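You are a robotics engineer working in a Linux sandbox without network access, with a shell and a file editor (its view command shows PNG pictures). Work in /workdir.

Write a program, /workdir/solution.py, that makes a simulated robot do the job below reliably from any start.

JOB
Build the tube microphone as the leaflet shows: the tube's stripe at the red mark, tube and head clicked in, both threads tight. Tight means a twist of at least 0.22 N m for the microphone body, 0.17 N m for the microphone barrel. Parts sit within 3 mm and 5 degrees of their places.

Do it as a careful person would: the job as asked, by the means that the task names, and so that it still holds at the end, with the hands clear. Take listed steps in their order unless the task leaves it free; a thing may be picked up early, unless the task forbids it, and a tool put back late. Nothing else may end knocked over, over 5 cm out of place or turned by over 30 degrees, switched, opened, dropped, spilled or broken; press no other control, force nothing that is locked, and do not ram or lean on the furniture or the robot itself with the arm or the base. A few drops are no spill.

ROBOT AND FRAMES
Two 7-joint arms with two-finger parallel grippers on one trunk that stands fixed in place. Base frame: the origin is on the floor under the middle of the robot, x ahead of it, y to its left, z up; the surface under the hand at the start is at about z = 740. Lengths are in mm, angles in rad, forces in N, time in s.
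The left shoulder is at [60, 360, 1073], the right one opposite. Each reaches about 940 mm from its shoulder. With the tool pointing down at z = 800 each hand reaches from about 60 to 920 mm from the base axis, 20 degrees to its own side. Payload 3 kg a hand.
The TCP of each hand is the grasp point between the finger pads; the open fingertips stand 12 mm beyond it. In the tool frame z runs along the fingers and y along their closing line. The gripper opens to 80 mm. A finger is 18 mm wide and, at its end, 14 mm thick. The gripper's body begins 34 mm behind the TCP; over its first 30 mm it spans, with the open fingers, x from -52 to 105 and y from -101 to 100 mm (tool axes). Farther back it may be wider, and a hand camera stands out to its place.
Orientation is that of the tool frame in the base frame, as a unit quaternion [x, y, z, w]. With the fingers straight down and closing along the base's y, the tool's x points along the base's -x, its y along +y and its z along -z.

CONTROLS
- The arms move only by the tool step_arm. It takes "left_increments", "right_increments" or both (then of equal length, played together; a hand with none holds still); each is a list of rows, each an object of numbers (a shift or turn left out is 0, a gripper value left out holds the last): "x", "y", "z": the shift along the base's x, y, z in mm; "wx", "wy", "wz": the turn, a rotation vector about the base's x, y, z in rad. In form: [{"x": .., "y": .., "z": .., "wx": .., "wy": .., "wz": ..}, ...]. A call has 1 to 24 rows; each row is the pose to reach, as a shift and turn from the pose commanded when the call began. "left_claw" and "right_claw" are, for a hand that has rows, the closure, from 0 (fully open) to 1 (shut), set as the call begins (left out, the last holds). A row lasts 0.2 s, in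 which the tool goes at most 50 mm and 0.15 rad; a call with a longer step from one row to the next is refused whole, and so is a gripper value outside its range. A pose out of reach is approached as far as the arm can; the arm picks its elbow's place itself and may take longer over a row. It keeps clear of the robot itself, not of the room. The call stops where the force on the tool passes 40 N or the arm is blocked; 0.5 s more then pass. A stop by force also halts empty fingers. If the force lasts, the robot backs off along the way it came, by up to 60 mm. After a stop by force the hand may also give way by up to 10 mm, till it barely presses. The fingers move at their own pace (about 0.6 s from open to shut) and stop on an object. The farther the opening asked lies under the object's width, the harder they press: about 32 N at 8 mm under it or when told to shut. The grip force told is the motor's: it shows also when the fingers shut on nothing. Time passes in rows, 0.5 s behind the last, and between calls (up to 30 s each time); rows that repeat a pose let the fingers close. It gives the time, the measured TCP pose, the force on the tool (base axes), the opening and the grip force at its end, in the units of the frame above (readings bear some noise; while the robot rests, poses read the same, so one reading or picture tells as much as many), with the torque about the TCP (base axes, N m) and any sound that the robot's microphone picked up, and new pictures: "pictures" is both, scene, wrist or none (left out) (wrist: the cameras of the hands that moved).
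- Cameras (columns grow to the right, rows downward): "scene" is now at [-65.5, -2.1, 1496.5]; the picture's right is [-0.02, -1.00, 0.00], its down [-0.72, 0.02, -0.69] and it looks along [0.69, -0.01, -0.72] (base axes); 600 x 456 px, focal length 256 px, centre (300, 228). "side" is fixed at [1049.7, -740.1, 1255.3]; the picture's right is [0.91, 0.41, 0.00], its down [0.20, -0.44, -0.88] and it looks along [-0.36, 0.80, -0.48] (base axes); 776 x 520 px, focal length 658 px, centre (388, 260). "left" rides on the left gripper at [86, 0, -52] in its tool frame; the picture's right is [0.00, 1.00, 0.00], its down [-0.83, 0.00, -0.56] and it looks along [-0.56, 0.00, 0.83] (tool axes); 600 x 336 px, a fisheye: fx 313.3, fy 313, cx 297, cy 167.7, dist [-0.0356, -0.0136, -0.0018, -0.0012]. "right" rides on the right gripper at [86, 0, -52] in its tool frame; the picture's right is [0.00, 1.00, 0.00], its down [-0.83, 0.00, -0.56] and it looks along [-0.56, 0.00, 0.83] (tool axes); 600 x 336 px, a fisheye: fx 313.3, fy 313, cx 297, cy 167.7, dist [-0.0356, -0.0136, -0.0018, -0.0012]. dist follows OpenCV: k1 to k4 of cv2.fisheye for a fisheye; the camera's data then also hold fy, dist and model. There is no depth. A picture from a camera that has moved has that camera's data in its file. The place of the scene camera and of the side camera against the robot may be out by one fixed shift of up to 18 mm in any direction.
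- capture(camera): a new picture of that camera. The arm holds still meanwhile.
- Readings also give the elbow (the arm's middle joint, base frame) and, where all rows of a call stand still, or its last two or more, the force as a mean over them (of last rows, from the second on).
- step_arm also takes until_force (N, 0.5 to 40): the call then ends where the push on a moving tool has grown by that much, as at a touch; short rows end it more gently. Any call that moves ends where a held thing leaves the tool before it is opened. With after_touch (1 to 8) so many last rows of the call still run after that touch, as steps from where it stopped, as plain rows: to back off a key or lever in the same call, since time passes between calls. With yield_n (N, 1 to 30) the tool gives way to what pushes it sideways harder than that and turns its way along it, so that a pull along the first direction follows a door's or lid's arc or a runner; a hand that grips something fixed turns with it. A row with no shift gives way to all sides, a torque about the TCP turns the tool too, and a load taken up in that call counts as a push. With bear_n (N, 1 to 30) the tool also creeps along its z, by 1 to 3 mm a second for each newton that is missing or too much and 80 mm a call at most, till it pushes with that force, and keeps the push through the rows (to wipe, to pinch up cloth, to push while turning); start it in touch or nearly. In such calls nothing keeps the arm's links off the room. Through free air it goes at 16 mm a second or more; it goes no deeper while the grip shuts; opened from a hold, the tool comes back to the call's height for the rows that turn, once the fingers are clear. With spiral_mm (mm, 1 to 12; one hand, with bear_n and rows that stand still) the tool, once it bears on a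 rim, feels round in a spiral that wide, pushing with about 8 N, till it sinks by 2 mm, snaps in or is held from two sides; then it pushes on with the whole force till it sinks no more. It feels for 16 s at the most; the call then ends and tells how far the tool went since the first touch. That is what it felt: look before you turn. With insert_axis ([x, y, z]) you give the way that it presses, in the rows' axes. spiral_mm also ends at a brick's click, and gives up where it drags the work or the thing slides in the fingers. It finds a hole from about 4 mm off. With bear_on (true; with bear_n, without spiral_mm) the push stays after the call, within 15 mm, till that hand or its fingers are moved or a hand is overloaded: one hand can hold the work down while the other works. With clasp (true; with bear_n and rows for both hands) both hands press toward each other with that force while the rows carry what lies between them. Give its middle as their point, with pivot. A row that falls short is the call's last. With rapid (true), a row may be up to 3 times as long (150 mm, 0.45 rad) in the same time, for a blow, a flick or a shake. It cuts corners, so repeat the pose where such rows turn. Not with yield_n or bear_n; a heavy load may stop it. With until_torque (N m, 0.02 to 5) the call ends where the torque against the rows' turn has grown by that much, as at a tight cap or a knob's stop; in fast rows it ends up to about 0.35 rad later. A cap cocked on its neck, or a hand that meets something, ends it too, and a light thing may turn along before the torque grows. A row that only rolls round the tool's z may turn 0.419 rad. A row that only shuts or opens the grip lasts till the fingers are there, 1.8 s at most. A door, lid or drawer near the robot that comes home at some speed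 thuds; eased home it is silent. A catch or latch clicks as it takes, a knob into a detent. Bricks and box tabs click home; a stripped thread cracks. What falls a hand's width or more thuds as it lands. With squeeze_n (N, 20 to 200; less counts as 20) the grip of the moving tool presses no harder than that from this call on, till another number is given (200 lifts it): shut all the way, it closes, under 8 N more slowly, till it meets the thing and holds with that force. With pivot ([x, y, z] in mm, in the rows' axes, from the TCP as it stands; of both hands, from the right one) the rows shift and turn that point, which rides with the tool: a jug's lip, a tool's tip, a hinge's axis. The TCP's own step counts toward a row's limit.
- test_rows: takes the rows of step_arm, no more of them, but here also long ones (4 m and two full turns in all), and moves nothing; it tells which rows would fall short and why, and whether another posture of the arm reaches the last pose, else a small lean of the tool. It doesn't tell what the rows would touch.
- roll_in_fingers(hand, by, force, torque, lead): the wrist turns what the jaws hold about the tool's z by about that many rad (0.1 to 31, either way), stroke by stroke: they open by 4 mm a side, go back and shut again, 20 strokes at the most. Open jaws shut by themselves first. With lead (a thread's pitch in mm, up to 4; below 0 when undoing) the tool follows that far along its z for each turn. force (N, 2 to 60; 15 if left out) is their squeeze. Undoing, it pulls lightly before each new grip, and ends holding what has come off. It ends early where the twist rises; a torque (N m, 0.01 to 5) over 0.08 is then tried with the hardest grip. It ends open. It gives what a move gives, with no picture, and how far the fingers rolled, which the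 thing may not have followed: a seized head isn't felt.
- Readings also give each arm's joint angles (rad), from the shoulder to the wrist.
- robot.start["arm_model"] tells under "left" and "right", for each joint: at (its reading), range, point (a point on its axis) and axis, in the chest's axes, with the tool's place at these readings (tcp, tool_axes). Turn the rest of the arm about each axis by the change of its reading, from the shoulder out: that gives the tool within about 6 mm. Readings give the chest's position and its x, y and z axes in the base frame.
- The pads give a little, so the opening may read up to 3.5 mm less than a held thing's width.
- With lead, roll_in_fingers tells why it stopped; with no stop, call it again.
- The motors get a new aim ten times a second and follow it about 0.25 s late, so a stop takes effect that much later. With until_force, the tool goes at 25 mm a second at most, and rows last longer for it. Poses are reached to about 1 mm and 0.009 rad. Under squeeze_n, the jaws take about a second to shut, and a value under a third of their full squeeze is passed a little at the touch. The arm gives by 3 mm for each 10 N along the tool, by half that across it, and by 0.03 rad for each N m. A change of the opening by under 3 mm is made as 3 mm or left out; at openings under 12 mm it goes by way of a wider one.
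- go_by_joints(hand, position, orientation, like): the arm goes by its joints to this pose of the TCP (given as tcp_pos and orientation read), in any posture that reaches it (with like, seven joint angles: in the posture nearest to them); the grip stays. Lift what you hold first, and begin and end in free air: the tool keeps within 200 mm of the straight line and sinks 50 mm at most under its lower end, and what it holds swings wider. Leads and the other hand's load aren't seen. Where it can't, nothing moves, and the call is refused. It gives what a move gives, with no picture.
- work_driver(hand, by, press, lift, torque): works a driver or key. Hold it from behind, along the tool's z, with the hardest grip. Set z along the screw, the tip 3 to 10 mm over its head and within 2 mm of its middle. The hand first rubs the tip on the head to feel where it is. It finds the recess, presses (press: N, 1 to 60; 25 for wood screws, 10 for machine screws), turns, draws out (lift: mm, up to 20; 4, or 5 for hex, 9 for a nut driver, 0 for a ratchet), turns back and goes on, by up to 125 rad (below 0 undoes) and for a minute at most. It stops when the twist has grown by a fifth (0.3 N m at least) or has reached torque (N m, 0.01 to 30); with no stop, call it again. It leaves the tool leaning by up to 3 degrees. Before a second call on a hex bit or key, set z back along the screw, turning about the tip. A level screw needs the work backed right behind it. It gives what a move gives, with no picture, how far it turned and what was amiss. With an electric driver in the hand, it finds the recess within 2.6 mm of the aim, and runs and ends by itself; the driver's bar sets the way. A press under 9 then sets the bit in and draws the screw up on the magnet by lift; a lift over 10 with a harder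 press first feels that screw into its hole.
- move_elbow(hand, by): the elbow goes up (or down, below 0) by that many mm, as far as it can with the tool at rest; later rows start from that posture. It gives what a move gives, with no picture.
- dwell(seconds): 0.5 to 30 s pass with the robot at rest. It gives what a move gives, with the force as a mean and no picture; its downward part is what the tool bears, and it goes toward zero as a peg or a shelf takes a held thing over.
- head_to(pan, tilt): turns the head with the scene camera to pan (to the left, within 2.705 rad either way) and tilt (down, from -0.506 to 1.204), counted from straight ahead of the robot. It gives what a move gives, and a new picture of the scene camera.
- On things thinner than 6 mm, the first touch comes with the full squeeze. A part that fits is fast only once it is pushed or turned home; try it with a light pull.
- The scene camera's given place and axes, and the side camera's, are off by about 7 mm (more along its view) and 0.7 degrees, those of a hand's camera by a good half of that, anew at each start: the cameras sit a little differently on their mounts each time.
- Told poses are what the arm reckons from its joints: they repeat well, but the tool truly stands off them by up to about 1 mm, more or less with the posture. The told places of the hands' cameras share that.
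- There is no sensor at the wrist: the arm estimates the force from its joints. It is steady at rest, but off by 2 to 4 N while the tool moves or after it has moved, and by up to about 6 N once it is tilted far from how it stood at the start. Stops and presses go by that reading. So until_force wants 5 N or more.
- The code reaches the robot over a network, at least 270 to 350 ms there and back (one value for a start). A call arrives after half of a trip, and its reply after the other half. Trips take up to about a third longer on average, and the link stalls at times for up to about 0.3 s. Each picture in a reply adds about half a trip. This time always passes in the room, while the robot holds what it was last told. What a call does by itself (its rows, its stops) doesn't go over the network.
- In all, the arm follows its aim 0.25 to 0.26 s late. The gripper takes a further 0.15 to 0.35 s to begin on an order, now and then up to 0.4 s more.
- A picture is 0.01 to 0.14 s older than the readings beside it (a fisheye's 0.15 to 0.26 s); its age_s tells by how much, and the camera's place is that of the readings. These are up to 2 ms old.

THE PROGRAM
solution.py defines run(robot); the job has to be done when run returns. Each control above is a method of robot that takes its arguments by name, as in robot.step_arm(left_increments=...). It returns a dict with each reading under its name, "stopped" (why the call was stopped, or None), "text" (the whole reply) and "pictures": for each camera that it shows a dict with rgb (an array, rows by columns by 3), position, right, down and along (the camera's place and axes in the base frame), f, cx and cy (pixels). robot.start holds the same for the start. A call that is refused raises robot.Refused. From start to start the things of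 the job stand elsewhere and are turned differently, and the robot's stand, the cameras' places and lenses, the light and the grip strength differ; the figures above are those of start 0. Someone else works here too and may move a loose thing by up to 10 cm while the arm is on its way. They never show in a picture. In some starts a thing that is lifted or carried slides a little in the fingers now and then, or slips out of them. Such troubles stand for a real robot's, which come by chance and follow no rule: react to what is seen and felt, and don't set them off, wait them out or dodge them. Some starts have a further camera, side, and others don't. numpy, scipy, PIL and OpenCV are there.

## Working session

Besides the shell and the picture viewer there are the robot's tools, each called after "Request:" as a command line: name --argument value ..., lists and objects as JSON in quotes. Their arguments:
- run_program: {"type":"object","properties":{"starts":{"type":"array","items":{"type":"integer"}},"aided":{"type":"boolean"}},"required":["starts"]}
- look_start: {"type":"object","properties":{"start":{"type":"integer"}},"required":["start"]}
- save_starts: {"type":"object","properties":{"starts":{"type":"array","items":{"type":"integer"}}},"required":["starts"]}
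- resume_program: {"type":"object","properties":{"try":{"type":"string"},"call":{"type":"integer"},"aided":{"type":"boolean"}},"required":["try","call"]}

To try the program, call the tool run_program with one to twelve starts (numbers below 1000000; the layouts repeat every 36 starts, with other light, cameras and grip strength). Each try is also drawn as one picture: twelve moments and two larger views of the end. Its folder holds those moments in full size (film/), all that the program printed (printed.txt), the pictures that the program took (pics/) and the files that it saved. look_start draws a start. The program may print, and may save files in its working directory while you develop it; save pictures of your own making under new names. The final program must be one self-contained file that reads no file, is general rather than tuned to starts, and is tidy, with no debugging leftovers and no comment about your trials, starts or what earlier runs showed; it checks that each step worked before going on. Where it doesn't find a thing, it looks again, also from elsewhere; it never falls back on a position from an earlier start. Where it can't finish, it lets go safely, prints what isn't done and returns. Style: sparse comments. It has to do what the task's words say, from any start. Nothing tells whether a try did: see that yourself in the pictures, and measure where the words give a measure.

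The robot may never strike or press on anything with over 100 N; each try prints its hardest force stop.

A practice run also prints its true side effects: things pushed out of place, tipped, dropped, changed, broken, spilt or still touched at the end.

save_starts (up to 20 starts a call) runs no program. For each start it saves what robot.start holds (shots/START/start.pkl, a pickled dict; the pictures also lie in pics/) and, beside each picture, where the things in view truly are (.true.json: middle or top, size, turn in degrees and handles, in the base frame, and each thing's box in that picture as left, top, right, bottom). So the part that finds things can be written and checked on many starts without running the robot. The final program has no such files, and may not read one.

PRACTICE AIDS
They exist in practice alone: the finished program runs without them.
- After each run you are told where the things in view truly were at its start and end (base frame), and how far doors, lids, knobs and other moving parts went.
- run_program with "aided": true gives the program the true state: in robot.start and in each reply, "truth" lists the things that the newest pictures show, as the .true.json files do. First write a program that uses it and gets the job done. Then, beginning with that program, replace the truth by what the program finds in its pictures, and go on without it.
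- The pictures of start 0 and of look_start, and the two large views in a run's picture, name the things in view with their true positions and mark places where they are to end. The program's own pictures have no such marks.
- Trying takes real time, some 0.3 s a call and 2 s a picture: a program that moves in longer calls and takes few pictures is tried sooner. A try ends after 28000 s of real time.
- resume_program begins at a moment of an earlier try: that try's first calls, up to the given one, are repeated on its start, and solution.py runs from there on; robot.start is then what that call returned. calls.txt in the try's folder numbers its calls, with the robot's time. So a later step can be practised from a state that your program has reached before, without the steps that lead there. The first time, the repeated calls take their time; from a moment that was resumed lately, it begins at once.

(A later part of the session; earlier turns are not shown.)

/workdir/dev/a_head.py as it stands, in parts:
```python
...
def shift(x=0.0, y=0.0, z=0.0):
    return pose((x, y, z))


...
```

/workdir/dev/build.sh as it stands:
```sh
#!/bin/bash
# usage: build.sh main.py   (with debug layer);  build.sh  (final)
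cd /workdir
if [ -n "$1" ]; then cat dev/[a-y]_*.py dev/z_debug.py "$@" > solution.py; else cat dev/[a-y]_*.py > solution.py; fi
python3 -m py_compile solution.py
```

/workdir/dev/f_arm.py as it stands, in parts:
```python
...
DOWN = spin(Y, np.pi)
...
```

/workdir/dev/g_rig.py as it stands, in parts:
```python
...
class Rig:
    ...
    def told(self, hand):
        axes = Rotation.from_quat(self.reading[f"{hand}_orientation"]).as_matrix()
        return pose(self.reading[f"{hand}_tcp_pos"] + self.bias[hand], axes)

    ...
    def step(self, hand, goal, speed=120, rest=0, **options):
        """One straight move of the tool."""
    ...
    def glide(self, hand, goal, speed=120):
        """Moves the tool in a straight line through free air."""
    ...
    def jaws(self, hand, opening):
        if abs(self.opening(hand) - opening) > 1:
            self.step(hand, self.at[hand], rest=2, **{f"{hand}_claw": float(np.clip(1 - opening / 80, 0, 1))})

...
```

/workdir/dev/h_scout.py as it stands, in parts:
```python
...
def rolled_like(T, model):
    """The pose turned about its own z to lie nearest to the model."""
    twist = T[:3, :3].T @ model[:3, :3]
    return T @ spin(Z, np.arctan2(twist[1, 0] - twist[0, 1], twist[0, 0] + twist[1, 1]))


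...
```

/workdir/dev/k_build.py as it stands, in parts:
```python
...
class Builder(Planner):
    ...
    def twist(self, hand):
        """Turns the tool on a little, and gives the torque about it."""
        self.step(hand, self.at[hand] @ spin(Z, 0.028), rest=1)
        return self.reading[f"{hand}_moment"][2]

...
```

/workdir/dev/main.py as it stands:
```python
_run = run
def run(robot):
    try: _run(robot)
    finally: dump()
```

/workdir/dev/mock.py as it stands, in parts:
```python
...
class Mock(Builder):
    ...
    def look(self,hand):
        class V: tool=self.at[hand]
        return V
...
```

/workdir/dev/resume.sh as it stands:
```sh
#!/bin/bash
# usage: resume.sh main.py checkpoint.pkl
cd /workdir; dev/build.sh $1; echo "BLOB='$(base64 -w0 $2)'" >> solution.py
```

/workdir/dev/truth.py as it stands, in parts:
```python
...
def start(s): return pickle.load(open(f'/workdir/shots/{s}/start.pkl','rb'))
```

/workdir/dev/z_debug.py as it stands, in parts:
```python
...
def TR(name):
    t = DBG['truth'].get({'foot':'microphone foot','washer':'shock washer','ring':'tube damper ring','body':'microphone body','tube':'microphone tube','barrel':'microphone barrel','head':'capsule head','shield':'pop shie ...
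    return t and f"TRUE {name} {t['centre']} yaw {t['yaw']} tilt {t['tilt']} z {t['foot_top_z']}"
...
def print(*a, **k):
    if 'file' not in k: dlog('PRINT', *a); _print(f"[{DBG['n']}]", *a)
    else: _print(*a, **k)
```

```bash
cd /workdir/dev; cat > main_x.py <<'E'
def run(robot):
    import base64
    st = pickle.loads(base64.b64decode(BLOB)); robot.start.update({k: v for k, v in st['model'].items() if k not in robot.start})
    job = Builder(robot); hand = 'left'
    def say(tag):
        r = job.reading; T = job.told(hand)
        print(tag, T[:3, 3].round(1), 'z', np.degrees(T[:2, 2]).round(2), 'y', T[:2, 1].round(2), 'F', r[hand + '_ft_force'], 'M', r[hand + '_moment'], 'w', r[hand + '_grip_width'], 'q', np.array(r[hand + '_joint angles']))
    def tr():
        job.look(hand); print(TR('foot'), TR('body'))
    say('start'); tr()
    for _ in range(5): job.twist(hand)
    say('idle')
    job.jaws(hand, 0); say('shut'); tr()
    job.jaws(hand, 68); say('open')
    T = job.told(hand)
    job.glide(hand, rolled_like(shift(*T[:3, 3]) @ DOWN, T)); say('upright')
    job.jaws(hand, 0); say('shut'); tr()
    job.step(hand, job.at[hand], rest=4, yield_n=4); job.at[hand] = job.told(hand); say('yield'); tr()
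    for _ in range(12): job.twist(hand); say('tw')
    tr()
E
./resume.sh dev/main_x.py runs/022_start145/cp_135_body.pkl
```

```text
(no output)
```

Request:
resume_program --try "022_start145" --call 161 --aided true

```text
start 145: the program ran to its end; ended at 469 s after 27 calls; force stops 0; side effects: tm body is still touched; picture: runs/030_start145/film.png
truly, at the start (base frame, mm): microphone foot middle [753.0, 7.0, 762.0], turned -158.0 degrees; shock washer middle [668.0, -393.0, 747.0], turned -153.0 degrees; tube damper ring middle [492.0, 207.0, 746.0], turned 101.0 degrees; pop shield middle [590.0, 282.0, 852.0], turned 90.0 degrees; microphone body middle [598.0, -80.0, 764.0], turned -50.0 degrees; microphone tube middle [690.0, 137.0, 756.0], turned -44.0 degrees; microphone barrel middle [687.0, -202.0, 766.0], turned 160.0 degrees; capsule head middle [759.0, 164.0, 765.0], turned -96.0 degrees; leaflet middle [367.0, -62.0, 873.0], turned 92.0 degrees
truly, at the end (base frame, mm): microphone foot middle [687.0, -6.0, 762.0], turned 143.0 degrees; shock washer middle [711.0, -25.0, 766.0], turned -127.0 degrees; tube damper ring middle [492.0, 207.0, 746.0], turned 101.0 degrees; pop shield middle [590.0, 282.0, 852.0], turned 90.0 degrees; microphone body middle [711.0, -24.0, 797.0], turned -67.0 degrees; microphone tube middle [690.0, 137.0, 756.0], turned -44.0 degrees; microphone barrel middle [687.0, -202.0, 766.0], turned 160.0 degrees; capsule head middle [759.0, 164.0, 765.0], turned -96.0 degrees; leaflet middle [367.0, -62.0, 873.0], turned 92.0 degrees; drum head middle [440.0, -705.0, 809.0], turned -90.0 degrees
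1.8, -1.2, -0.3] M [-0.32, -1.44, 0.27] w 51.8 q [ 0.41  1.04  0.19  1.18 -0.2   0.94 -0.84]
[12] TRUE foot [686.0, -9.0, 762.0] yaw 148.0 tilt 0 z [740.0, 785.0] TRUE body [711.0, -25.0, 797.0] yaw -53.0 tilt 0 z [773.0, 821.0]
[13] yield [710.3 -24.5 792.9] z [-0.25  0.07] y [1.   0.09] F [-2.6, -0.8, 3.0] M [-0.02, 1.14, 0.02] w 51.8 q [ 0.41  1.04  0.19  1.18 -0.21  0.94 -0.85]
[14] TRUE foot [685.0, -9.0, 762.0] yaw 148.0 tilt 0 z [740.0, 785.0] TRUE body [711.0, -25.0, 797.0] yaw -53.0 tilt 0 z [773.0, 821.0]
[15] tw [710.5 -24.8 792.7] z [-0.41  0.23] y [1.   0.07] F [-6.5, 0.8, 1.2] M [-0.32, -1.63, 0.22] w 51.8 q [ 0.4   1.04  0.2   1.18 -0.21  0.95 -0.88]
[16] tw [710.5 -24.7 792.5] z [-0.33  0.16] y [1.   0.04] F [-2.1, -0.6, 3.2] M [-0.02, 1.23, 0.15] w 51.8 q [ 0.4   1.04  0.2   1.18 -0.21  0.94 -0.9 ]
[17] tw [710.5 -24.9 792.2] z [-0.49  0.16] y [1.   0.01] F [-8.7, 1.5, 1.9] M [-0.32, -1.42, 0.25] w 51.8 q [ 0.4   1.05  0.21  1.18 -0.22  0.95 -0.93]
[18] tw [710.5 -24.9 792. ] z [-0.4   0.08] y [ 1.   -0.01] F [-4.5, 0.3, 3.1] M [0.08, 1.28, -0.07] w 51.8 q [ 0.39  1.04  0.21  1.18 -0.22  0.94 -0.95]
[19] tw [710.8 -24.7 791.8] z [-0.4   0.25] y [ 1.   -0.04] F [-5.0, 1.8, 0.0] M [0.23, 0.28, 0.06] w 51.8 q [ 0.39  1.05  0.21  1.18 -0.23  0.95 -0.97]
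[20] tw [710.6 -24.4 791.7] z [-0.48  0.18] y [ 1.   -0.07] F [0.4, -1.1, 1.1] M [0.29, 1.05, 0.05] w 51.8 q [ 0.39  1.05  0.22  1.18 -0.23  0.95 -1.  ]
[21] tw [710.8 -24.6 791.7] z [-0.39  0.26] y [ 1.   -0.09] F [-4.7, 1.7, 1.4] M [-0.4, -1.61, 0.48] w 51.8 q [ 0.39  1.05  0.22  1.18 -0.24  0.95 -1.02]
[22] tw [710.5 -24.5 791.6] z [-0.24  0.1 ] y [ 0.99 -0.12] F [-0.3, -1.5, 2.8] M [0.34, 1.15, 0.3] w 51.8 q [ 0.38  1.04  0.23  1.19 -0.25  0.94 -1.05]
[23] tw [710.8 -24.6 791.5] z [-0.09 -0.07] y [ 0.99 -0.15] F [-3.9, 1.5, 1.3] M [-0.68, -1.39, 0.38] w 51.8 q [ 0.38  1.05  0.23  1.19 -0.25  0.94 -1.07]
[24] tw [710.4 -24.6 791.4] z [-0.25 -0.06] y [ 0.98 -0.18] F [-3.4, 1.4, 3.3] M [0.34, 0.94, -0.02] w 52.2 q [ 0.37  1.05  0.24  1.19 -0.26  0.94 -1.1 ]
[25] tw [710.4 -24.3 791.4] z [-0.25 -0.06] y [ 0.98 -0.21] F [-3.9, 2.0, 2.1] M [0.15, 1.27, 0.1] w 52.2 q [ 0.37  1.05  0.24  1.19 -0.26  0.94 -1.13]
[26] tw [710.6 -24.6 791.2] z [-0.16  0.02] y [ 0.97 -0.23] F [-1.8, 1.0, -2.9] M [-0.73, -1.43, 0.28] w 52.2 q [ 0.37  1.05  0.25  1.18 -0.27  0.94 -1.15]
[27] TRUE foot [687.0, -6.0, 763.0] yaw 143.0 tilt 0 z [740.0, 785.0] TRUE body [711.0, -24.0, 797.0] yaw -67.0 tilt 0 z [773.0, 821.0]
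```

```bash
cd /workdir; cat runs/030*/printed.txt
```

```text
[0] start [711.7 -25.8 792.8] z [-0.5  0.1] y [0.97 0.24] F [-0.9, -0.5, -0.9] M [0.05, -0.09, 0.16] w 65.9 q [ 0.42  1.04  0.17  1.17 -0.18  0.95 -0.72]
[1] TRUE foot [686.0, -9.0, 762.0] yaw 148.0 tilt 0 z [740.0, 785.0] TRUE body [711.0, -25.0, 797.0] yaw -52.0 tilt 0 z [773.0, 821.0]
[6] idle [711.  -24.5 793.1] z [-0.49  0.14] y [0.99 0.11] F [-0.8, -0.6, 0.6] M [-0.14, -0.09, 0.08] w 65.9 q [ 0.41  1.04  0.19  1.18 -0.2   0.95 -0.84]
[7] shut [710.9 -24.5 793. ] z [-0.41  0.06] y [0.99 0.11] F [-1.2, -0.5, 0.5] M [-0.51, -1.37, 0.15] w 51.8 q [ 0.41  1.04  0.19  1.18 -0.2   0.95 -0.84]
[8] TRUE foot [686.0, -9.0, 762.0] yaw 148.0 tilt 0 z [740.0, 785.0] TRUE body [711.0, -25.0, 797.0] yaw -52.0 tilt 0 z [773.0, 821.0]
[9] open [710.7 -24.6 793.2] z [-0.81 -0.04] y [0.99 0.1 ] F [-2.0, -0.9, -0.1] M [-0.21, -0.07, 0.04] w 67.7 q [ 0.41  1.05  0.19  1.17 -0.2   0.96 -0.85]
[10] upright [710.4 -24.7 793. ] z [-0.25  0.07] y [0.99 0.1 ] F [-2.3, 0.2, -0.2] M [-0.23, -0.2, 0.07] w 67.7 q [ 0.41  1.04  0.19  1.18 -0.2   0.94 -0.84]
[11] shut [710.4 -24.6 793.1] z [-0.25  0.07] y [0.99 0.1 ] F [-1.8, -1.2, -0.3] M [-0.32, -1.44, 0.27] w 51.8 q [ 0.41  1.04  0.19  1.18 -0.2   0.94 -0.84]
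[12] TRUE foot [686.0, -9.0, 762.0] yaw 148.0 tilt 0 z [740.0, 785.0] TRUE body [711.0, -25.0, 797.0] yaw -53.0 tilt 0 z [773.0, 821.0]
[13] yield [710.3 -24.5 792.9] z [-0.25  0.07] y [1.   0.09] F [-2.6, -0.8, 3.0] M [-0.02, 1.14, 0.02] w 51.8 q [ 0.41  1.04  0.19  1.18 -0.21  0.94 -0.85]
[14] TRUE foot [685.0, -9.0, 762.0] yaw 148.0 tilt 0 z [740.0, 785.0] TRUE body [711.0, -25.0, 797.0] yaw -53.0 tilt 0 z [773.0, 821.0]
[15] tw [710.5 -24.8 792.7] z [-0.41  0.23] y [1.   0.07] F [-6.5, 0.8, 1.2] M [-0.32, -1.63, 0.22] w 51.8 q [ 0.4   1.04  0.2   1.18 -0.21  0.95 -0.88]
[16] tw [710.5 -24.7 792.5] z [-0.33  0.16] y [1.   0.04] F [-2.1, -0.6, 3.2] M [-0.02, 1.23, 0.15] w 51.8 q [ 0.4   1.04  0.2   1.18 -0.21  0.94 -0.9 ]
[17] tw [710.5 -24.9 792.2] z [-0.49  0.16] y [1.   0.01] F [-8.7, 1.5, 1.9] M [-0.32, -1.42, 0.25] w 51.8 q [ 0.4   1.05  0.21  1.18 -0.22  0.95 -0.93]
[18] tw [710.5 -24.9 792. ] z [-0.4   0.08] y [ 1.   -0.01] F [-4.5, 0.3, 3.1] M [0.08, 1.28, -0.07] w 51.8 q [ 0.39  1.04  0.21  1.18 -0.22  0.94 -0.95]
[19] tw [710.8 -24.7 791.8] z [-0.4   0.25] y [ 1.   -0.04] F [-5.0, 1.8, 0.0] M [0.23, 0.28, 0.06] w 51.8 q [ 0.39  1.05  0.21  1.18 -0.23  0.95 -0.97]
[20] tw [710.6 -24.4 791.7] z [-0.48  0.18] y [ 1.   -0.07] F [0.4, -1.1, 1.1] M [0.29, 1.05, 0.05] w 51.8 q [ 0.39  1.05  0.22  1.18 -0.23  0.95 -1.  ]
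[21] tw [710.8 -24.6 791.7] z [-0.39  0.26] y [ 1.   -0.09] F [-4.7, 1.7, 1.4] M [-0.4, -1.61, 0.48] w 51.8 q [ 0.39  1.05  0.22  1.18 -0.24  0.95 -1.02]
[22] tw [710.5 -24.5 791.6] z [-0.24  0.1 ] y [ 0.99 -0.12] F [-0.3, -1.5, 2.8] M [0.34, 1.15, 0.3] w 51.8 q [ 0.38  1.04  0.23  1.19 -0.25  0.94 -1.05]
[23] tw [710.8 -24.6 791.5] z [-0.09 -0.07] y [ 0.99 -0.15] F [-3.9, 1.5, 1.3] M [-0.68, -1.39, 0.38] w 51.8 q [ 0.38  1.05  0.23  1.19 -0.25  0.94 -1.07]
[24] tw [710.4 -24.6 791.4] z [-0.25 -0.06] y [ 0.98 -0.18] F [-3.4, 1.4, 3.3] M [0.34, 0.94, -0.02] w 52.2 q [ 0.37  1.05  0.24  1.19 -0.26  0.94 -1.1 ]
[25] tw [710.4 -24.3 791.4] z [-0.25 -0.06] y [ 0.98 -0.21] F [-3.9, 2.0, 2.1] M [0.15, 1.27, 0.1] w 52.2 q [ 0.37  1.05  0.24  1.19 -0.26  0.94 -1.13]
[26] tw [710.6 -24.6 791.2] z [-0.16  0.02] y [ 0.97 -0.23] F [-1.8, 1.0, -2.9] M [-0.73, -1.43, 0.28] w 52.2 q [ 0.37  1.05  0.25  1.18 -0.27  0.94 -1.15]
[27] TRUE foot [687.0, -6.0, 763.0] yaw 143.0 tilt 0 z [740.0, 785.0] TRUE body [711.0, -24.0, 797.0] yaw -67.0 tilt 0 z [773.0, 821.0]
```

```bash
cd /workdir/dev; ls -la; wc -l [a-z]_*.py; cat build.sh resume.sh main.py; cat a_head.py b_solids.py
```

```text
total 244
drwxr-xr-x 3 agent agent  4096 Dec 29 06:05 .
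drwxr-xr-x 9 agent agent  4096 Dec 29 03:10 ..
-rw-r--r-- 1 agent agent   288 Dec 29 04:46 ED.py
-rw-r--r-- 1 agent agent   913 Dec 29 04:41 Tfind.py
-rw-r--r-- 1 agent agent  1193 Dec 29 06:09 Tload.py
-rw-r--r-- 1 agent agent  1727 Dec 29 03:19 a_head.py
-rwxr-xr-x 1 agent agent   204 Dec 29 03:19 all.sh
-rw-r--r-- 1 agent agent  5637 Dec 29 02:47 b_solids.py
-rw-r--r-- 1 agent agent  1977 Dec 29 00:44 base0.py
-rwxr-xr-x 1 agent agent   242 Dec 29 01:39 build.sh
-rw-r--r-- 1 agent agent  8319 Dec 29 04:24 c_fit.py
-rw-r--r-- 1 agent agent  3933 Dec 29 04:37 d_parts.py
-rw-r--r-- 1 agent agent  4210 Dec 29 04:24 dv.py
-rw-r--r-- 1 agent agent  8934 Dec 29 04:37 e_find.py
-rw-r--r-- 1 agent agent  1290 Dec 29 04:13 ev.py
-rw-r--r-- 1 agent agent  5828 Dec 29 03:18 f_arm.py
-rw-r--r-- 1 agent agent 10705 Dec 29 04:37 g_rig.py
-rw-r--r-- 1 agent agent  6182 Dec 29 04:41 h_scout.py
-rw-r--r-- 1 agent agent  1912 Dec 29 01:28 headings.pkl
-rw-r--r-- 1 agent agent 14613 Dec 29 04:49 i_hands.py
-rw-r--r-- 1 agent agent  6310 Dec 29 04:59 j_site.py
-rw-r--r-- 1 agent agent 14001 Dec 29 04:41 k_build.py
-rw-r--r-- 1 agent agent  1264 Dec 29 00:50 kin0.py
-rwxr-xr-x 1 agent agent   406 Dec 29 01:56 lg.sh
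-rw-r--r-- 1 agent agent    68 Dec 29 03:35 main.py
-rw-r--r-- 1 agent agent   776 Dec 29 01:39 main_a.py
-rw-r--r-- 1 agent agent   957 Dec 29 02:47 main_b.py
-rw-r--r-- 1 agent agent  2558 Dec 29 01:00 main_close.py
-rw-r--r-- 1 agent agent    68 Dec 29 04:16 main_full.py
-rw-r--r-- 1 agent agent  1460 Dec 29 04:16 main_r.py
-rw-r--r-- 1 agent agent   858 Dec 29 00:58 main_survey.py
-rw-r--r-- 1 agent agent  1017 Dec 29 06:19 main_x.py
-rw-r--r-- 1 agent agent  4735 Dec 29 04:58 mock.py
-rw-r--r-- 1 agent agent   660 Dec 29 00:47 mont.py
-rw-r--r-- 1 agent agent  1793 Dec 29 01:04 mounts.pkl
-rw-r--r-- 1 agent agent  1399 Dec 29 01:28 off.py
drwxr-xr-x 2 agent agent  4096 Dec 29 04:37 old
-rwxr-xr-x 1 agent agent   130 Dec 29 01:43 resume.sh
-rw-r--r-- 1 agent agent  1680 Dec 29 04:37 sv.py
-rw-r--r-- 1 agent agent  1243 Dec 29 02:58 top.py
-rw-r--r-- 1 agent agent   278 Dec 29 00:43 truth.py
-rw-r--r-- 1 agent agent  5763 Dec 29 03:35 z_debug.py
   87 a_head.py
  162 b_solids.py
  175 c_fit.py
   64 d_parts.py
  162 e_find.py
  117 f_arm.py
  204 g_rig.py
  133 h_scout.py
  272 i_hands.py
  124 j_site.py
  291 k_build.py
   96 z_debug.py
 1887 total
#!/bin/bash
# usage: build.sh main.py   (with debug layer);  build.sh  (final)
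cd /workdir
if [ -n "$1" ]; then cat dev/[a-y]_*.py dev/z_debug.py "$@" > solution.py; else cat dev/[a-y]_*.py > solution.py; fi
python3 -m py_compile solution.py
#!/bin/bash
# usage: resume.sh main.py checkpoint.pkl
cd /workdir; dev/build.sh $1; echo "BLOB='$(base64 -w0 $2)'" >> solution.py
_run = run
def run(robot):
    try: _run(robot)
    finally: dump()
"""Builds the tube microphone. Lengths are in mm, angles in rad, poses are 4x4 matrices."""
import re
from collections import namedtuple
from functools import cached_property

import cv2
import numpy as np
from scipy.spatial.transform import Rotation

TABLE = 740.0
HANDS = ("left", "right")
OTHER = {"left": "right", "right": "left"}
X, Y, Z = np.eye(3)


class Trouble(Exception):
    """A step did not work."""


class FootMoved(Trouble):
    pass


# ---------------------------------------------------------------- geometry

def unit(v):
    return v / np.linalg.norm(v, axis=-1, keepdims=True)


def turn(vector):
    return Rotation.from_rotvec(np.array(vector, float)).as_matrix()


def rotvec(matrix):
    return Rotation.from_matrix(matrix).as_rotvec()


def pose(place=(0, 0, 0), axes=np.eye(3)):
    T = np.eye(4)
    T[:3, :3], T[:3, 3] = axes, place
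    return T


def shift(x=0.0, y=0.0, z=0.0):
    return pose((x, y, z))


def spin(axis, angle):
    return pose(axes=turn(axis * angle))


def inv(T):
    return np.linalg.inv(T)


def put(T, points):
    return np.asarray(points, float) @ T[:3, :3].T + T[:3, 3]


def moved(T, by):
    return shift(*by) @ T


def bearing(v):
    return np.arctan2(v[1], v[0])


def wrap(angle):
    return (angle + np.pi) % (2 * np.pi) - np.pi


def between(a, b):
    return np.arccos(np.clip(np.dot(unit(a), unit(b)), -1, 1))


def gap(A, B):
    return np.linalg.norm(A[:3, 3] - B[:3, 3])


def blend(A, B, share):
    return pose(A[:3, 3] + share * (B[:3, 3] - A[:3, 3]), turn(share * rotvec(B[:3, :3] @ A[:3, :3].T)) @ A[:3, :3])


def line(a, b, step):
    count = max(2, int(np.ceil(np.linalg.norm(np.subtract(b, a)) / step)) + 1)
    return np.linspace(a, b, count)


# ---------------------------------------------------------------- solids
# Each gives its distance to points, and its outline from an eye as points with tangents.

def join(pieces):
    pieces = list(pieces) or [(np.zeros((0, 3)), np.zeros((0, 3)))]
    return tuple(np.concatenate(column) for column in zip(*pieces))


def circle(radius, height, step):
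    a = np.linspace(0, 2 * np.pi, max(8, int(2 * np.pi * radius / step)), endpoint=False)
    c, s = np.cos(a), np.sin(a)
    return np.c_[radius * c, radius * s, np.full(len(a), height)], np.c_[-s, c, 0 * a]


def stroke(a, b, step):
    ends = line(a, b, step)
    points = (ends[1:] + ends[:-1]) / 2
    return points, np.tile(unit(ends[-1] - ends[0]), (len(points), 1))


class Cone:
    def __init__(self, low, high, radius, top=None, bore=0.0, rims=(0, 1), clear=False):
        self.low, self.high, self.bore, self.rims, self.clear = low, high, bore, rims, clear
        self.radii = (radius, radius if top is None else top)

    def distance(self, p):
        r, z = np.hypot(p[..., 0], p[..., 1]), p[..., 2]
        side = r - np.interp(z, (self.low, self.high), self.radii)
        if self.bore:
            side = np.maximum(side, self.bore - r)
        ends = np.maximum(self.low - z, z - self.high)
        return np.minimum(np.maximum(side, ends), 0) + np.hypot(np.maximum(side, 0), np.maximum(ends, 0))

    def outline(self, eye, step):
        heights = (self.low, self.high)
        pieces = [circle(r, heights[i], step) for i in self.rims for r in (self.radii[i], self.bore) if r]
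        slope = (self.radii[1] - self.radii[0]) / (self.high - self.low)
        cosine = (self.radii[0] + slope * (eye[2] - self.low)) / max(np.hypot(*eye[:2]), 1e-6)
        if abs(cosine) < 1:
            for a in bearing(eye) + np.arccos(cosine) * np.array([-1, 1]):
                ends = [(r * np.cos(a), r * np.sin(a), z) for r, z in zip(self.radii, heights)]
                pieces.append(stroke(*ends, step))
        return join(pieces)


class Ball:
    clear = False

    def __init__(self, height, radius):
        self.centre, self.radius = Z * height, radius

    def distance(self, p):
        return np.linalg.norm(p - self.centre, axis=-1) - self.radius

    def outline(self, eye, step):
        ray = eye - self.centre
        back = self.radius ** 2 / np.linalg.norm(ray)
        across = unit(np.cross(ray, (0.31, 0.77, 0.56)))
        axes = np.c_[across, np.cross(unit(ray), across), unit(ray)]
        points, tangents = circle(np.sqrt(max(self.radius ** 2 - back ** 2, 1)), back, step)
        return points @ axes.T + self.centre, tangents @ axes.T


class Dome(Ball):
    def outline(self, eye, step):
        points, tangents = super().outline(eye, step)
        upper = points[:, 2] > self.centre[2]
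        return points[upper], tangents[upper]


class Box:
    clear = False

    def __init__(self, xs, ys, zs):
        self.ends = np.array([xs, ys, zs], float)

    def distance(self, p):
        out = np.maximum(self.ends[:, 0] - p, p - self.ends[:, 1])
        return np.minimum(out.max(-1), 0) + np.linalg.norm(np.maximum(out, 0), axis=-1)

    def outline(self, eye, step):
        corner = lambda k: [self.ends[i, k >> i & 1] for i in range(3)]
        return join(stroke(corner(k), corner(k | 1 << i), step)
                    for k in range(8) for i in range(3) if not k >> i & 1)


class Placed:
    """A solid at a pose."""

    def __init__(self, T, solid):
        self.T, self.back, self.solid, self.clear = T, inv(T), solid, solid.clear

    def distance(self, p):
        return self.solid.distance(put(self.back, p))

    def outline(self, eye, step):
        points, tangents = self.solid.outline(put(self.back, eye), step)
        return put(self.T, points), tangents @ self.T[:3, :3].T


class Plain(Placed):
    """A solid at a pose that shows no edges to rely on."""

    def outline(self, eye, step):
        return join([])


class Drawing:
    """Lines and circles on a face."""
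    clear = True

    def __init__(self, lines=(), circles=()):
        self.lines, self.circles = lines, circles

    def distance(self, p):
        return np.full(p.shape[:-1], np.inf)

    def outline(self, eye, step):
        pieces = [stroke(a, b, step) for corners in self.lines for a, b in zip(corners, corners[1:])]
        for x, y, z, radius in self.circles:
            points, tangents = circle(radius, z, step)
            pieces.append((points + (x, y, 0), tangents))
        return join(pieces)


class Group:
    clear = False

    def __init__(self, *solids):
        self.solids = solids

    def distance(self, p):
        return np.min([s.distance(p) for s in self.solids], axis=0)

    def hides(self, p):
        return sum((s.distance(p) < -0.15 for s in self.solids if not s.clear), np.zeros(p.shape[:-1], bool))

    def outline(self, eye, step):
        return join(s.outline(eye, step) for s in self.solids)


def painted(colour, solid):
    solid.colour = colour
    return solid


def rectangle(xs, ys, z):
    return [(xs[i], ys[j], z) for i, j in ((0, 0), (1, 0), (1, 1), (0, 1), (0, 0))]


def seen(points, eye, things):
    """Which points no thing, given as (pose, shape), hides from the eye."""
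    rays = eye - points
    reach = np.r_[np.geomspace(0.4, 8, 9), np.arange(11, 60, 3.5), np.arange(60, 260, 7)]
    reach = np.minimum(reach, np.linalg.norm(rays, axis=1, keepdims=True) - 20)
    probes = points[:, None] + unit(rays)[:, None] * reach[..., None]
    free = np.ones(len(points), bool)
    for T, shape in things:
        free[free] = ~shape.hides(put(inv(T), probes[free])).any(1)
    return free
```

```bash
cd /workdir/dev; cat c_fit.py d_parts.py
```

```text
# ---------------------------------------------------------------- pictures

class View:
    """A picture with its camera. `mount` corrects the camera's told pose."""

    def __init__(self, picture, mount=np.eye(4)):
        self.picture, self.mount = picture, mount
        u, _, vt = np.linalg.svd(np.c_[picture["right"], picture["down"], picture["along"]])
        self.told = pose(picture["position"], u @ vt)
        self.size = picture["rgb"].shape[1::-1]
        self.logs = cv2.GaussianBlur(np.log(picture["rgb"].astype(np.float32) + 12), (0, 0), 0.7)
        self.blockers = []

    @property
    def T(self):
        return self.told @ self.mount

    @property
    def eye(self):
        return self.T[:3, 3]

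    @cached_property
    def edges(self):
        """Strength of the edges across eight directions."""
        du, dv = (cv2.Sobel(cv2.GaussianBlur(self.logs, (0, 0), 0.7), -1, *order) / 8 for order in ((1, 0), (0, 1)))
        across = [contrast(du * np.float32(np.cos(a)) + dv * np.float32(np.sin(a))) for a in np.arange(8) * np.pi / 8]
        return np.array([cv2.GaussianBlur(np.sqrt(np.clip(c, 0.01, 0.12)), (0, 0), 0.9) for c in across])

    def pixels(self, c):
        p = self.picture
        r = np.hypot(c[..., 0], c[..., 1]) + 1e-9
        a = np.minimum(np.arctan2(r, c[..., 2]), 1.4)
        k = p.get("dist", ())
        scale = (np.tan(a) if p.get("model") != "fisheye" else
                 a * (1 + a ** 2 * np.polyval(k[::-1], a ** 2))) / r
        return np.stack([p["f"] * scale * c[..., 0] + p["cx"],
                         p.get("fy", p["f"]) * scale * c[..., 1] + p["cy"]], -1)

    def project(self, points):
        return self.pixels(put(inv(self.T), points))

    def within(self, uv, margin=3):
        centre = np.array(self.size) / 2
        return (abs(uv - centre) < centre - margin).all(-1) & (np.linalg.norm(uv - centre, axis=-1) < 310 - margin)


def sample(image, uv):
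    shape = uv.shape[:-1]
    flat = uv.reshape(-1, 2).astype(np.float32)
    grid = np.resize(flat, (len(flat) // 1024 + 1, 1024, 2))
    values = cv2.remap(image, grid, None, cv2.INTER_LINEAR)
    return values.reshape(grid.size // 2, -1)[:len(flat)].reshape(shape + image.shape[2:])


def contrast(change):
    """Strength of a step in log colour, with hue weighted over brightness."""
    grey = change.mean(-1, keepdims=True)
    return np.sqrt(grey[..., 0] ** 2 + 3 * ((change - grey) ** 2).sum(-1))


def visible_outline(view, shape, T, others=()):
    """Points of the shape's outline in its own frame, and their normals in the picture."""
    step = max(1.2, 3.5 * gap(view.T, T) / view.picture["f"])
    points, tangents = shape.outline(put(inv(T), view.eye), step)
    world = put(T, points)
    uv = view.project(world)
    along = view.project(put(T, points + 0.1 * tangents)) - uv
    keep = view.within(uv, 6)
    keep[keep] = seen(world[keep], view.eye, [(T, shape), *others, *view.blockers])
    return points[keep], unit(along[keep] + 1e-12) @ [[0, 1], [-1, 0]]


def nearest_edges(view, uv, normals, reach):
    """Pixels of the best edge along each normal, with weights."""
    offsets = np.arange(-reach - 1, reach + 1.01, 0.5)
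    across = uv[:, None] + normals[:, None] * offsets[:, None]
    sideways = (normals @ [[0, -1], [1, 0]])[:, None]
    profile = sum(sample(view.logs, across + k * sideways) for k in (-1.5, 0, 1.5)) / 3
    strength = contrast(profile[:, 2:] - profile[:, :-2])
    left, mid, right = strength[:, :-2], strength[:, 1:-1], strength[:, 2:]
    offsets = offsets[2:-2]
    merit = np.sqrt(mid) * (mid >= left) * (mid > right) * np.exp(-(offsets / reach) ** 2)
    pick = np.arange(len(uv)), merit.argmax(1)
    bend = np.minimum(left[pick] + right[pick] - 2 * mid[pick], -1e-6)
    offset = offsets[pick[1]] + np.clip((left[pick] - right[pick]) / bend / 4, -0.25, 0.25)
    weight = np.clip((mid[pick] - 0.02) / 0.06, 0, 1) * (merit[pick] > 0)
    return uv + normals * offset[:, None], weight


def nudge(d):
    return pose(d[:3], turn(d[3:]))


def edge_terms(view, shape, T, frame, reach, others):
    """Edge misfits, their weights, and their slopes by a nudge of the thing (in `frame`) and of the camera."""
    points, normals = visible_outline(view, shape, T, others)
    if len(points) == 0:
        return np.zeros(0), np.zeros(0), np.zeros((0, 6)), np.zeros((0, 6))
    world = put(T, points)
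    c = put(inv(view.T), world)
    uv = view.pixels(c)
    found, weight = nearest_edges(view, uv, normals, reach)
    misfit = ((found - uv) * normals).sum(1)
    slope = np.stack([((view.pixels(c + 0.01 * e) - uv) * normals).sum(1) / 0.01 for e in (X, Y, Z)], 1)
    local = slope @ view.T[:3, :3].T @ frame[:3, :3]
    weight = weight / (1 + (misfit / (0.3 * reach)) ** 2) ** 2
    return misfit, weight, np.c_[local, np.cross(put(inv(frame), world), local)], -np.c_[slope, np.cross(c, slope)]


def lock_on(shape, T, views, spread, frame, others):
    """Of many nudges, drawn ever nearer to the best so far, the one that lays the outline most on edges."""
    outlines = []
    for view in views:
        points, normals = visible_outline(view, shape, T, others)
        uv = view.project(put(T, points))
        slopes = np.stack([view.project(put(frame @ nudge(0.01 * step) @ inv(frame) @ T, points)) - uv
                           for step in np.diag(spread)]) / 0.01
        outlines.append((view, uv, slopes, np.round(bearing(normals.T) * 8 / np.pi).astype(int) % 8))
    count = max(sum(len(uv) for _, uv, *_ in outlines), 1)
    random, best = np.random.default_rng(0), np.zeros((1, 6))
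    for scale, keep in ((0.9, 30), (0.3, 12), (0.15, 5), (0.07, 2), (0.03, 1)):
        trials = np.vstack([best, random.choice(best, 700) + random.normal(0, scale, (700, 6))])
        scores = -0.001 * (trials ** 2).sum(1)
        for view, uv, slopes, directions in outlines:
            u, v = np.clip(uv + np.tensordot(trials, slopes, 1) + 0.5, 0, np.subtract(view.size, 1)).astype(int).T
            scores += view.edges[directions[:, None], v, u].sum(0) / count
        best = trials[np.argsort(-scores)[:keep]]
    return best[0]


def fit(shape, T, views, freedom, frame=None, others=()):
    """Fits a pose to the edges. `freedom` gives the spread of three shifts and three turns in `frame`.

    Returns the pose and the share of the outline that lies on edges.
    """
    spread, frame = np.array(freedom, float), shift(*T[:3, 3]) if frame is None else frame
    local, total = inv(frame) @ T, lock_on(shape, T, views, spread, frame, others)
    frame = frame @ nudge(total * spread)
    for reach in (4, 3, 2, 2):
        misfit, weight, slopes, _ = join(edge_terms(v, shape, frame @ local, frame, reach, others) for v in views)
        if len(misfit) < 12:
            return T, 0.0
        J = slopes * spread
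        trust = weight / (0.7 * reach) ** 2
        d = np.linalg.solve(J.T * trust @ J + np.eye(6), J.T @ (trust * misfit) - total)
        total, frame = total + d, frame @ nudge(d * spread)
    return frame @ local, np.mean((abs(misfit) < 1) * (weight > 0.1))


def calibrate(sightings, reaches=(8, 8, 6, 4, 3, 2, 2, 2)):
    """Fits one camera's mount together with things given as [shape, pose, freedom, views]."""
    views = [v for *_, group in sightings for v in group]
    spread = np.concatenate([[4, 4, 4, 0.008, 0.008, 0.008]] + [s[2] for s in sightings])
    total = np.zeros(len(spread))
    for reach in reaches:
        H, g = np.eye(len(spread)), -total
        for k, (shape, T, _, group) in enumerate(sightings):
            misfit, weight, own, camera = join(edge_terms(v, shape, T, shift(*T[:3, 3]), reach, ()) for v in group)
            J = np.zeros((len(misfit), len(spread)))
            J[:, :6], J[:, 6 * k + 6:6 * k + 12] = camera, own
            J *= spread
            trust = weight / (0.7 * reach) ** 2
            H, g = H + J.T * trust @ J, g + J.T @ (trust * misfit)
        d = np.linalg.solve(H, g)
        total = total + d
        steps = (d * spread).reshape(-1, 6)
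        mount = views[0].mount @ nudge(steps[0])
        for view in views:
            view.mount = mount
        for sighting, step in zip(sightings, steps[1:]):
            frame = shift(*sighting[1][:3, 3])
            sighting[1] = frame @ nudge(step) @ inv(frame) @ sighting[1]
    return mount



# ---------------------------------------------------------------- the parts
# Each has z along its axis as built.

STUD, SLOT = shift(-30.2, 0, 19), shift(52.5, 0, 38)
BOARD = shift(y=-96) @ spin(X, -np.pi / 6)
PIN_HOLES = [(8.75 * np.cos(a), 8.75 * np.sin(a), 48, 1.5) for a in (np.arange(8) + 0.5) * np.pi / 4]
SHAPES = {
    "foot": Group(painted("black", Box((-85.3, 85.3), (-55, 55), (0, 16.3))),
                  painted("black", Plain(np.eye(4), Box((-80, 80), (-50, 50), (0, 19)))),
                  painted("steel", Placed(STUD, Cone(0, 25, 5, rims=(1,)))),
                  painted("steel", Placed(SLOT, Box((-9, 9), (-13, 13), (-19, 0)))),
                  Placed(SLOT, Drawing([rectangle((-3, 3), (-7.2, 7.2), 0)]))),
    "washer": Group(painted("black", Cone(0, 14, 21.5)), Drawing(circles=[(0, 0, 14, 5.5)])),
    "body": Group(painted("white", Plain(np.eye(4), Cone(0, 6, 25))), Cone(0, 26.6, 26.3),
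                  painted("brass", Cone(26.6, 32.3, 22.4, rims=(0,))), painted("white", Cone(32.3, 48, 19.8)),
                  Drawing([rectangle((11.4, 20), (-1.4, 1.4), 48)], [*PIN_HOLES, (0, 0, 0, 5)])),
    "tube": Group(Cone(-14, 0, 3.6, rims=(0,)), painted("brown", Cone(0, 16, 16.4)),
                  Cone(16, 44, 13.4, rims=(), clear=True), painted("steel", Plain(np.eye(4), Cone(16, 46, 10))),
                  Plain(np.eye(4), Ball(44, 14)), Dome(46, 10.9)),
    "ring": Group(painted("red", Cone(0, 12, 19.5, bore=13.5))),
    "barrel": Group(Cone(0, 4, 26.2, bore=22.5), painted("white", Cone(4, 82, 26.2, rims=(1,))),
                    Cone(82, 86, 26.2, rims=(1,)), painted("white", Cone(86, 94.5, 26.2, 23.5, rims=())),
                    Cone(94.5, 99, 23.5, 13, rims=()), Cone(99, 104, 12.1), Drawing(circles=[(0, 0, 104, 6.3)])),
    "head": Group(painted("steel", Ball(0, 24.6)), Cone(-5.2, 5.2, 25), painted("steel", Cone(-36.4, -21, 11.6)),
                  painted("brass", Cone(-46.4, -36.4, 5.9, rims=(0,)))),
    "shield": Group(painted("black", Placed(shift(z=180) @ spin(Y, np.pi / 2),
                                            Group(Cone(-5.2, 5.2, 39.7, bore=35), Cone(-1, 1, 35, rims=())))),
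                    painted("black", Box((-6, 6), (-6, 6), (92, 125))), Cone(20, 140, 3.2, rims=()),
                    Box((-9, 9), (-9, 9), (18, 20)), Box((-2, 2), (-6, 6), (0, 18))),
    "rack": Group(painted("wood", Box((-85, 85), (-25, 25), (0, 20))),
                  painted("steel", Box((-71, -53), (-9, 9), (20, 22))),
                  Drawing(circles=[(0, 0, 20, 6), (62, 0, 20, 9.5)])),
    "leaflet": Group(painted("white", Placed(BOARD, Box((-210, 210), (0, 4), (0, 304)))),
                     Plain(shift(y=97) @ spin(X, 0.155), Box((-210, 210), (-8, 0), (0, 266)))),
}
EXTENT = {"foot": 105, "washer": 26, "body": 56, "tube": 62, "ring": 24, "barrel": 110, "head": 52, "shield": 225,
          "rack": 92, "leaflet": 340}
ROUND = ("washer", "body", "tube", "ring", "barrel", "head")
MIDDLE = {"tube": 8, "barrel": 48, "body": 24, "shield": 170}
SLACK = {"leaflet": 10, "shield": 12}


def lying(height, degrees):
    return shift(z=height) @ spin(Y, np.radians(degrees))


UPRIGHT = np.eye(4)
# The ways a thing can rest on the table, the usual one first.
RESTS = {"leaflet": [UPRIGHT], "rack": [UPRIGHT], "foot": [UPRIGHT], "ring": [UPRIGHT], "barrel": [lying(26, 90), UPRIGHT],
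         "body": [UPRIGHT, lying(26, 90), lying(48, 180)], "tube": [lying(18, 96)], "head": [lying(25, tilt) for tilt in (90, 66, 125, 160)],
         "washer": [UPRIGHT], "shield": [lying(9, 91) @ shift(z=-170) @ shift(x=3)]}


def bulk(name):
    """Small balls that line a part."""
    span = np.arange(-220, 221, 10)
    points = np.stack(np.meshgrid(span, span, span + 5), -1).reshape(-1, 3)
    points = points[abs(SHAPES[name].distance(points) + 3) < 5]
    return np.c_[points, np.full(len(points), 5)]


BULK = {name: bulk(name) for name in (*ROUND, "foot", "shield")}
```

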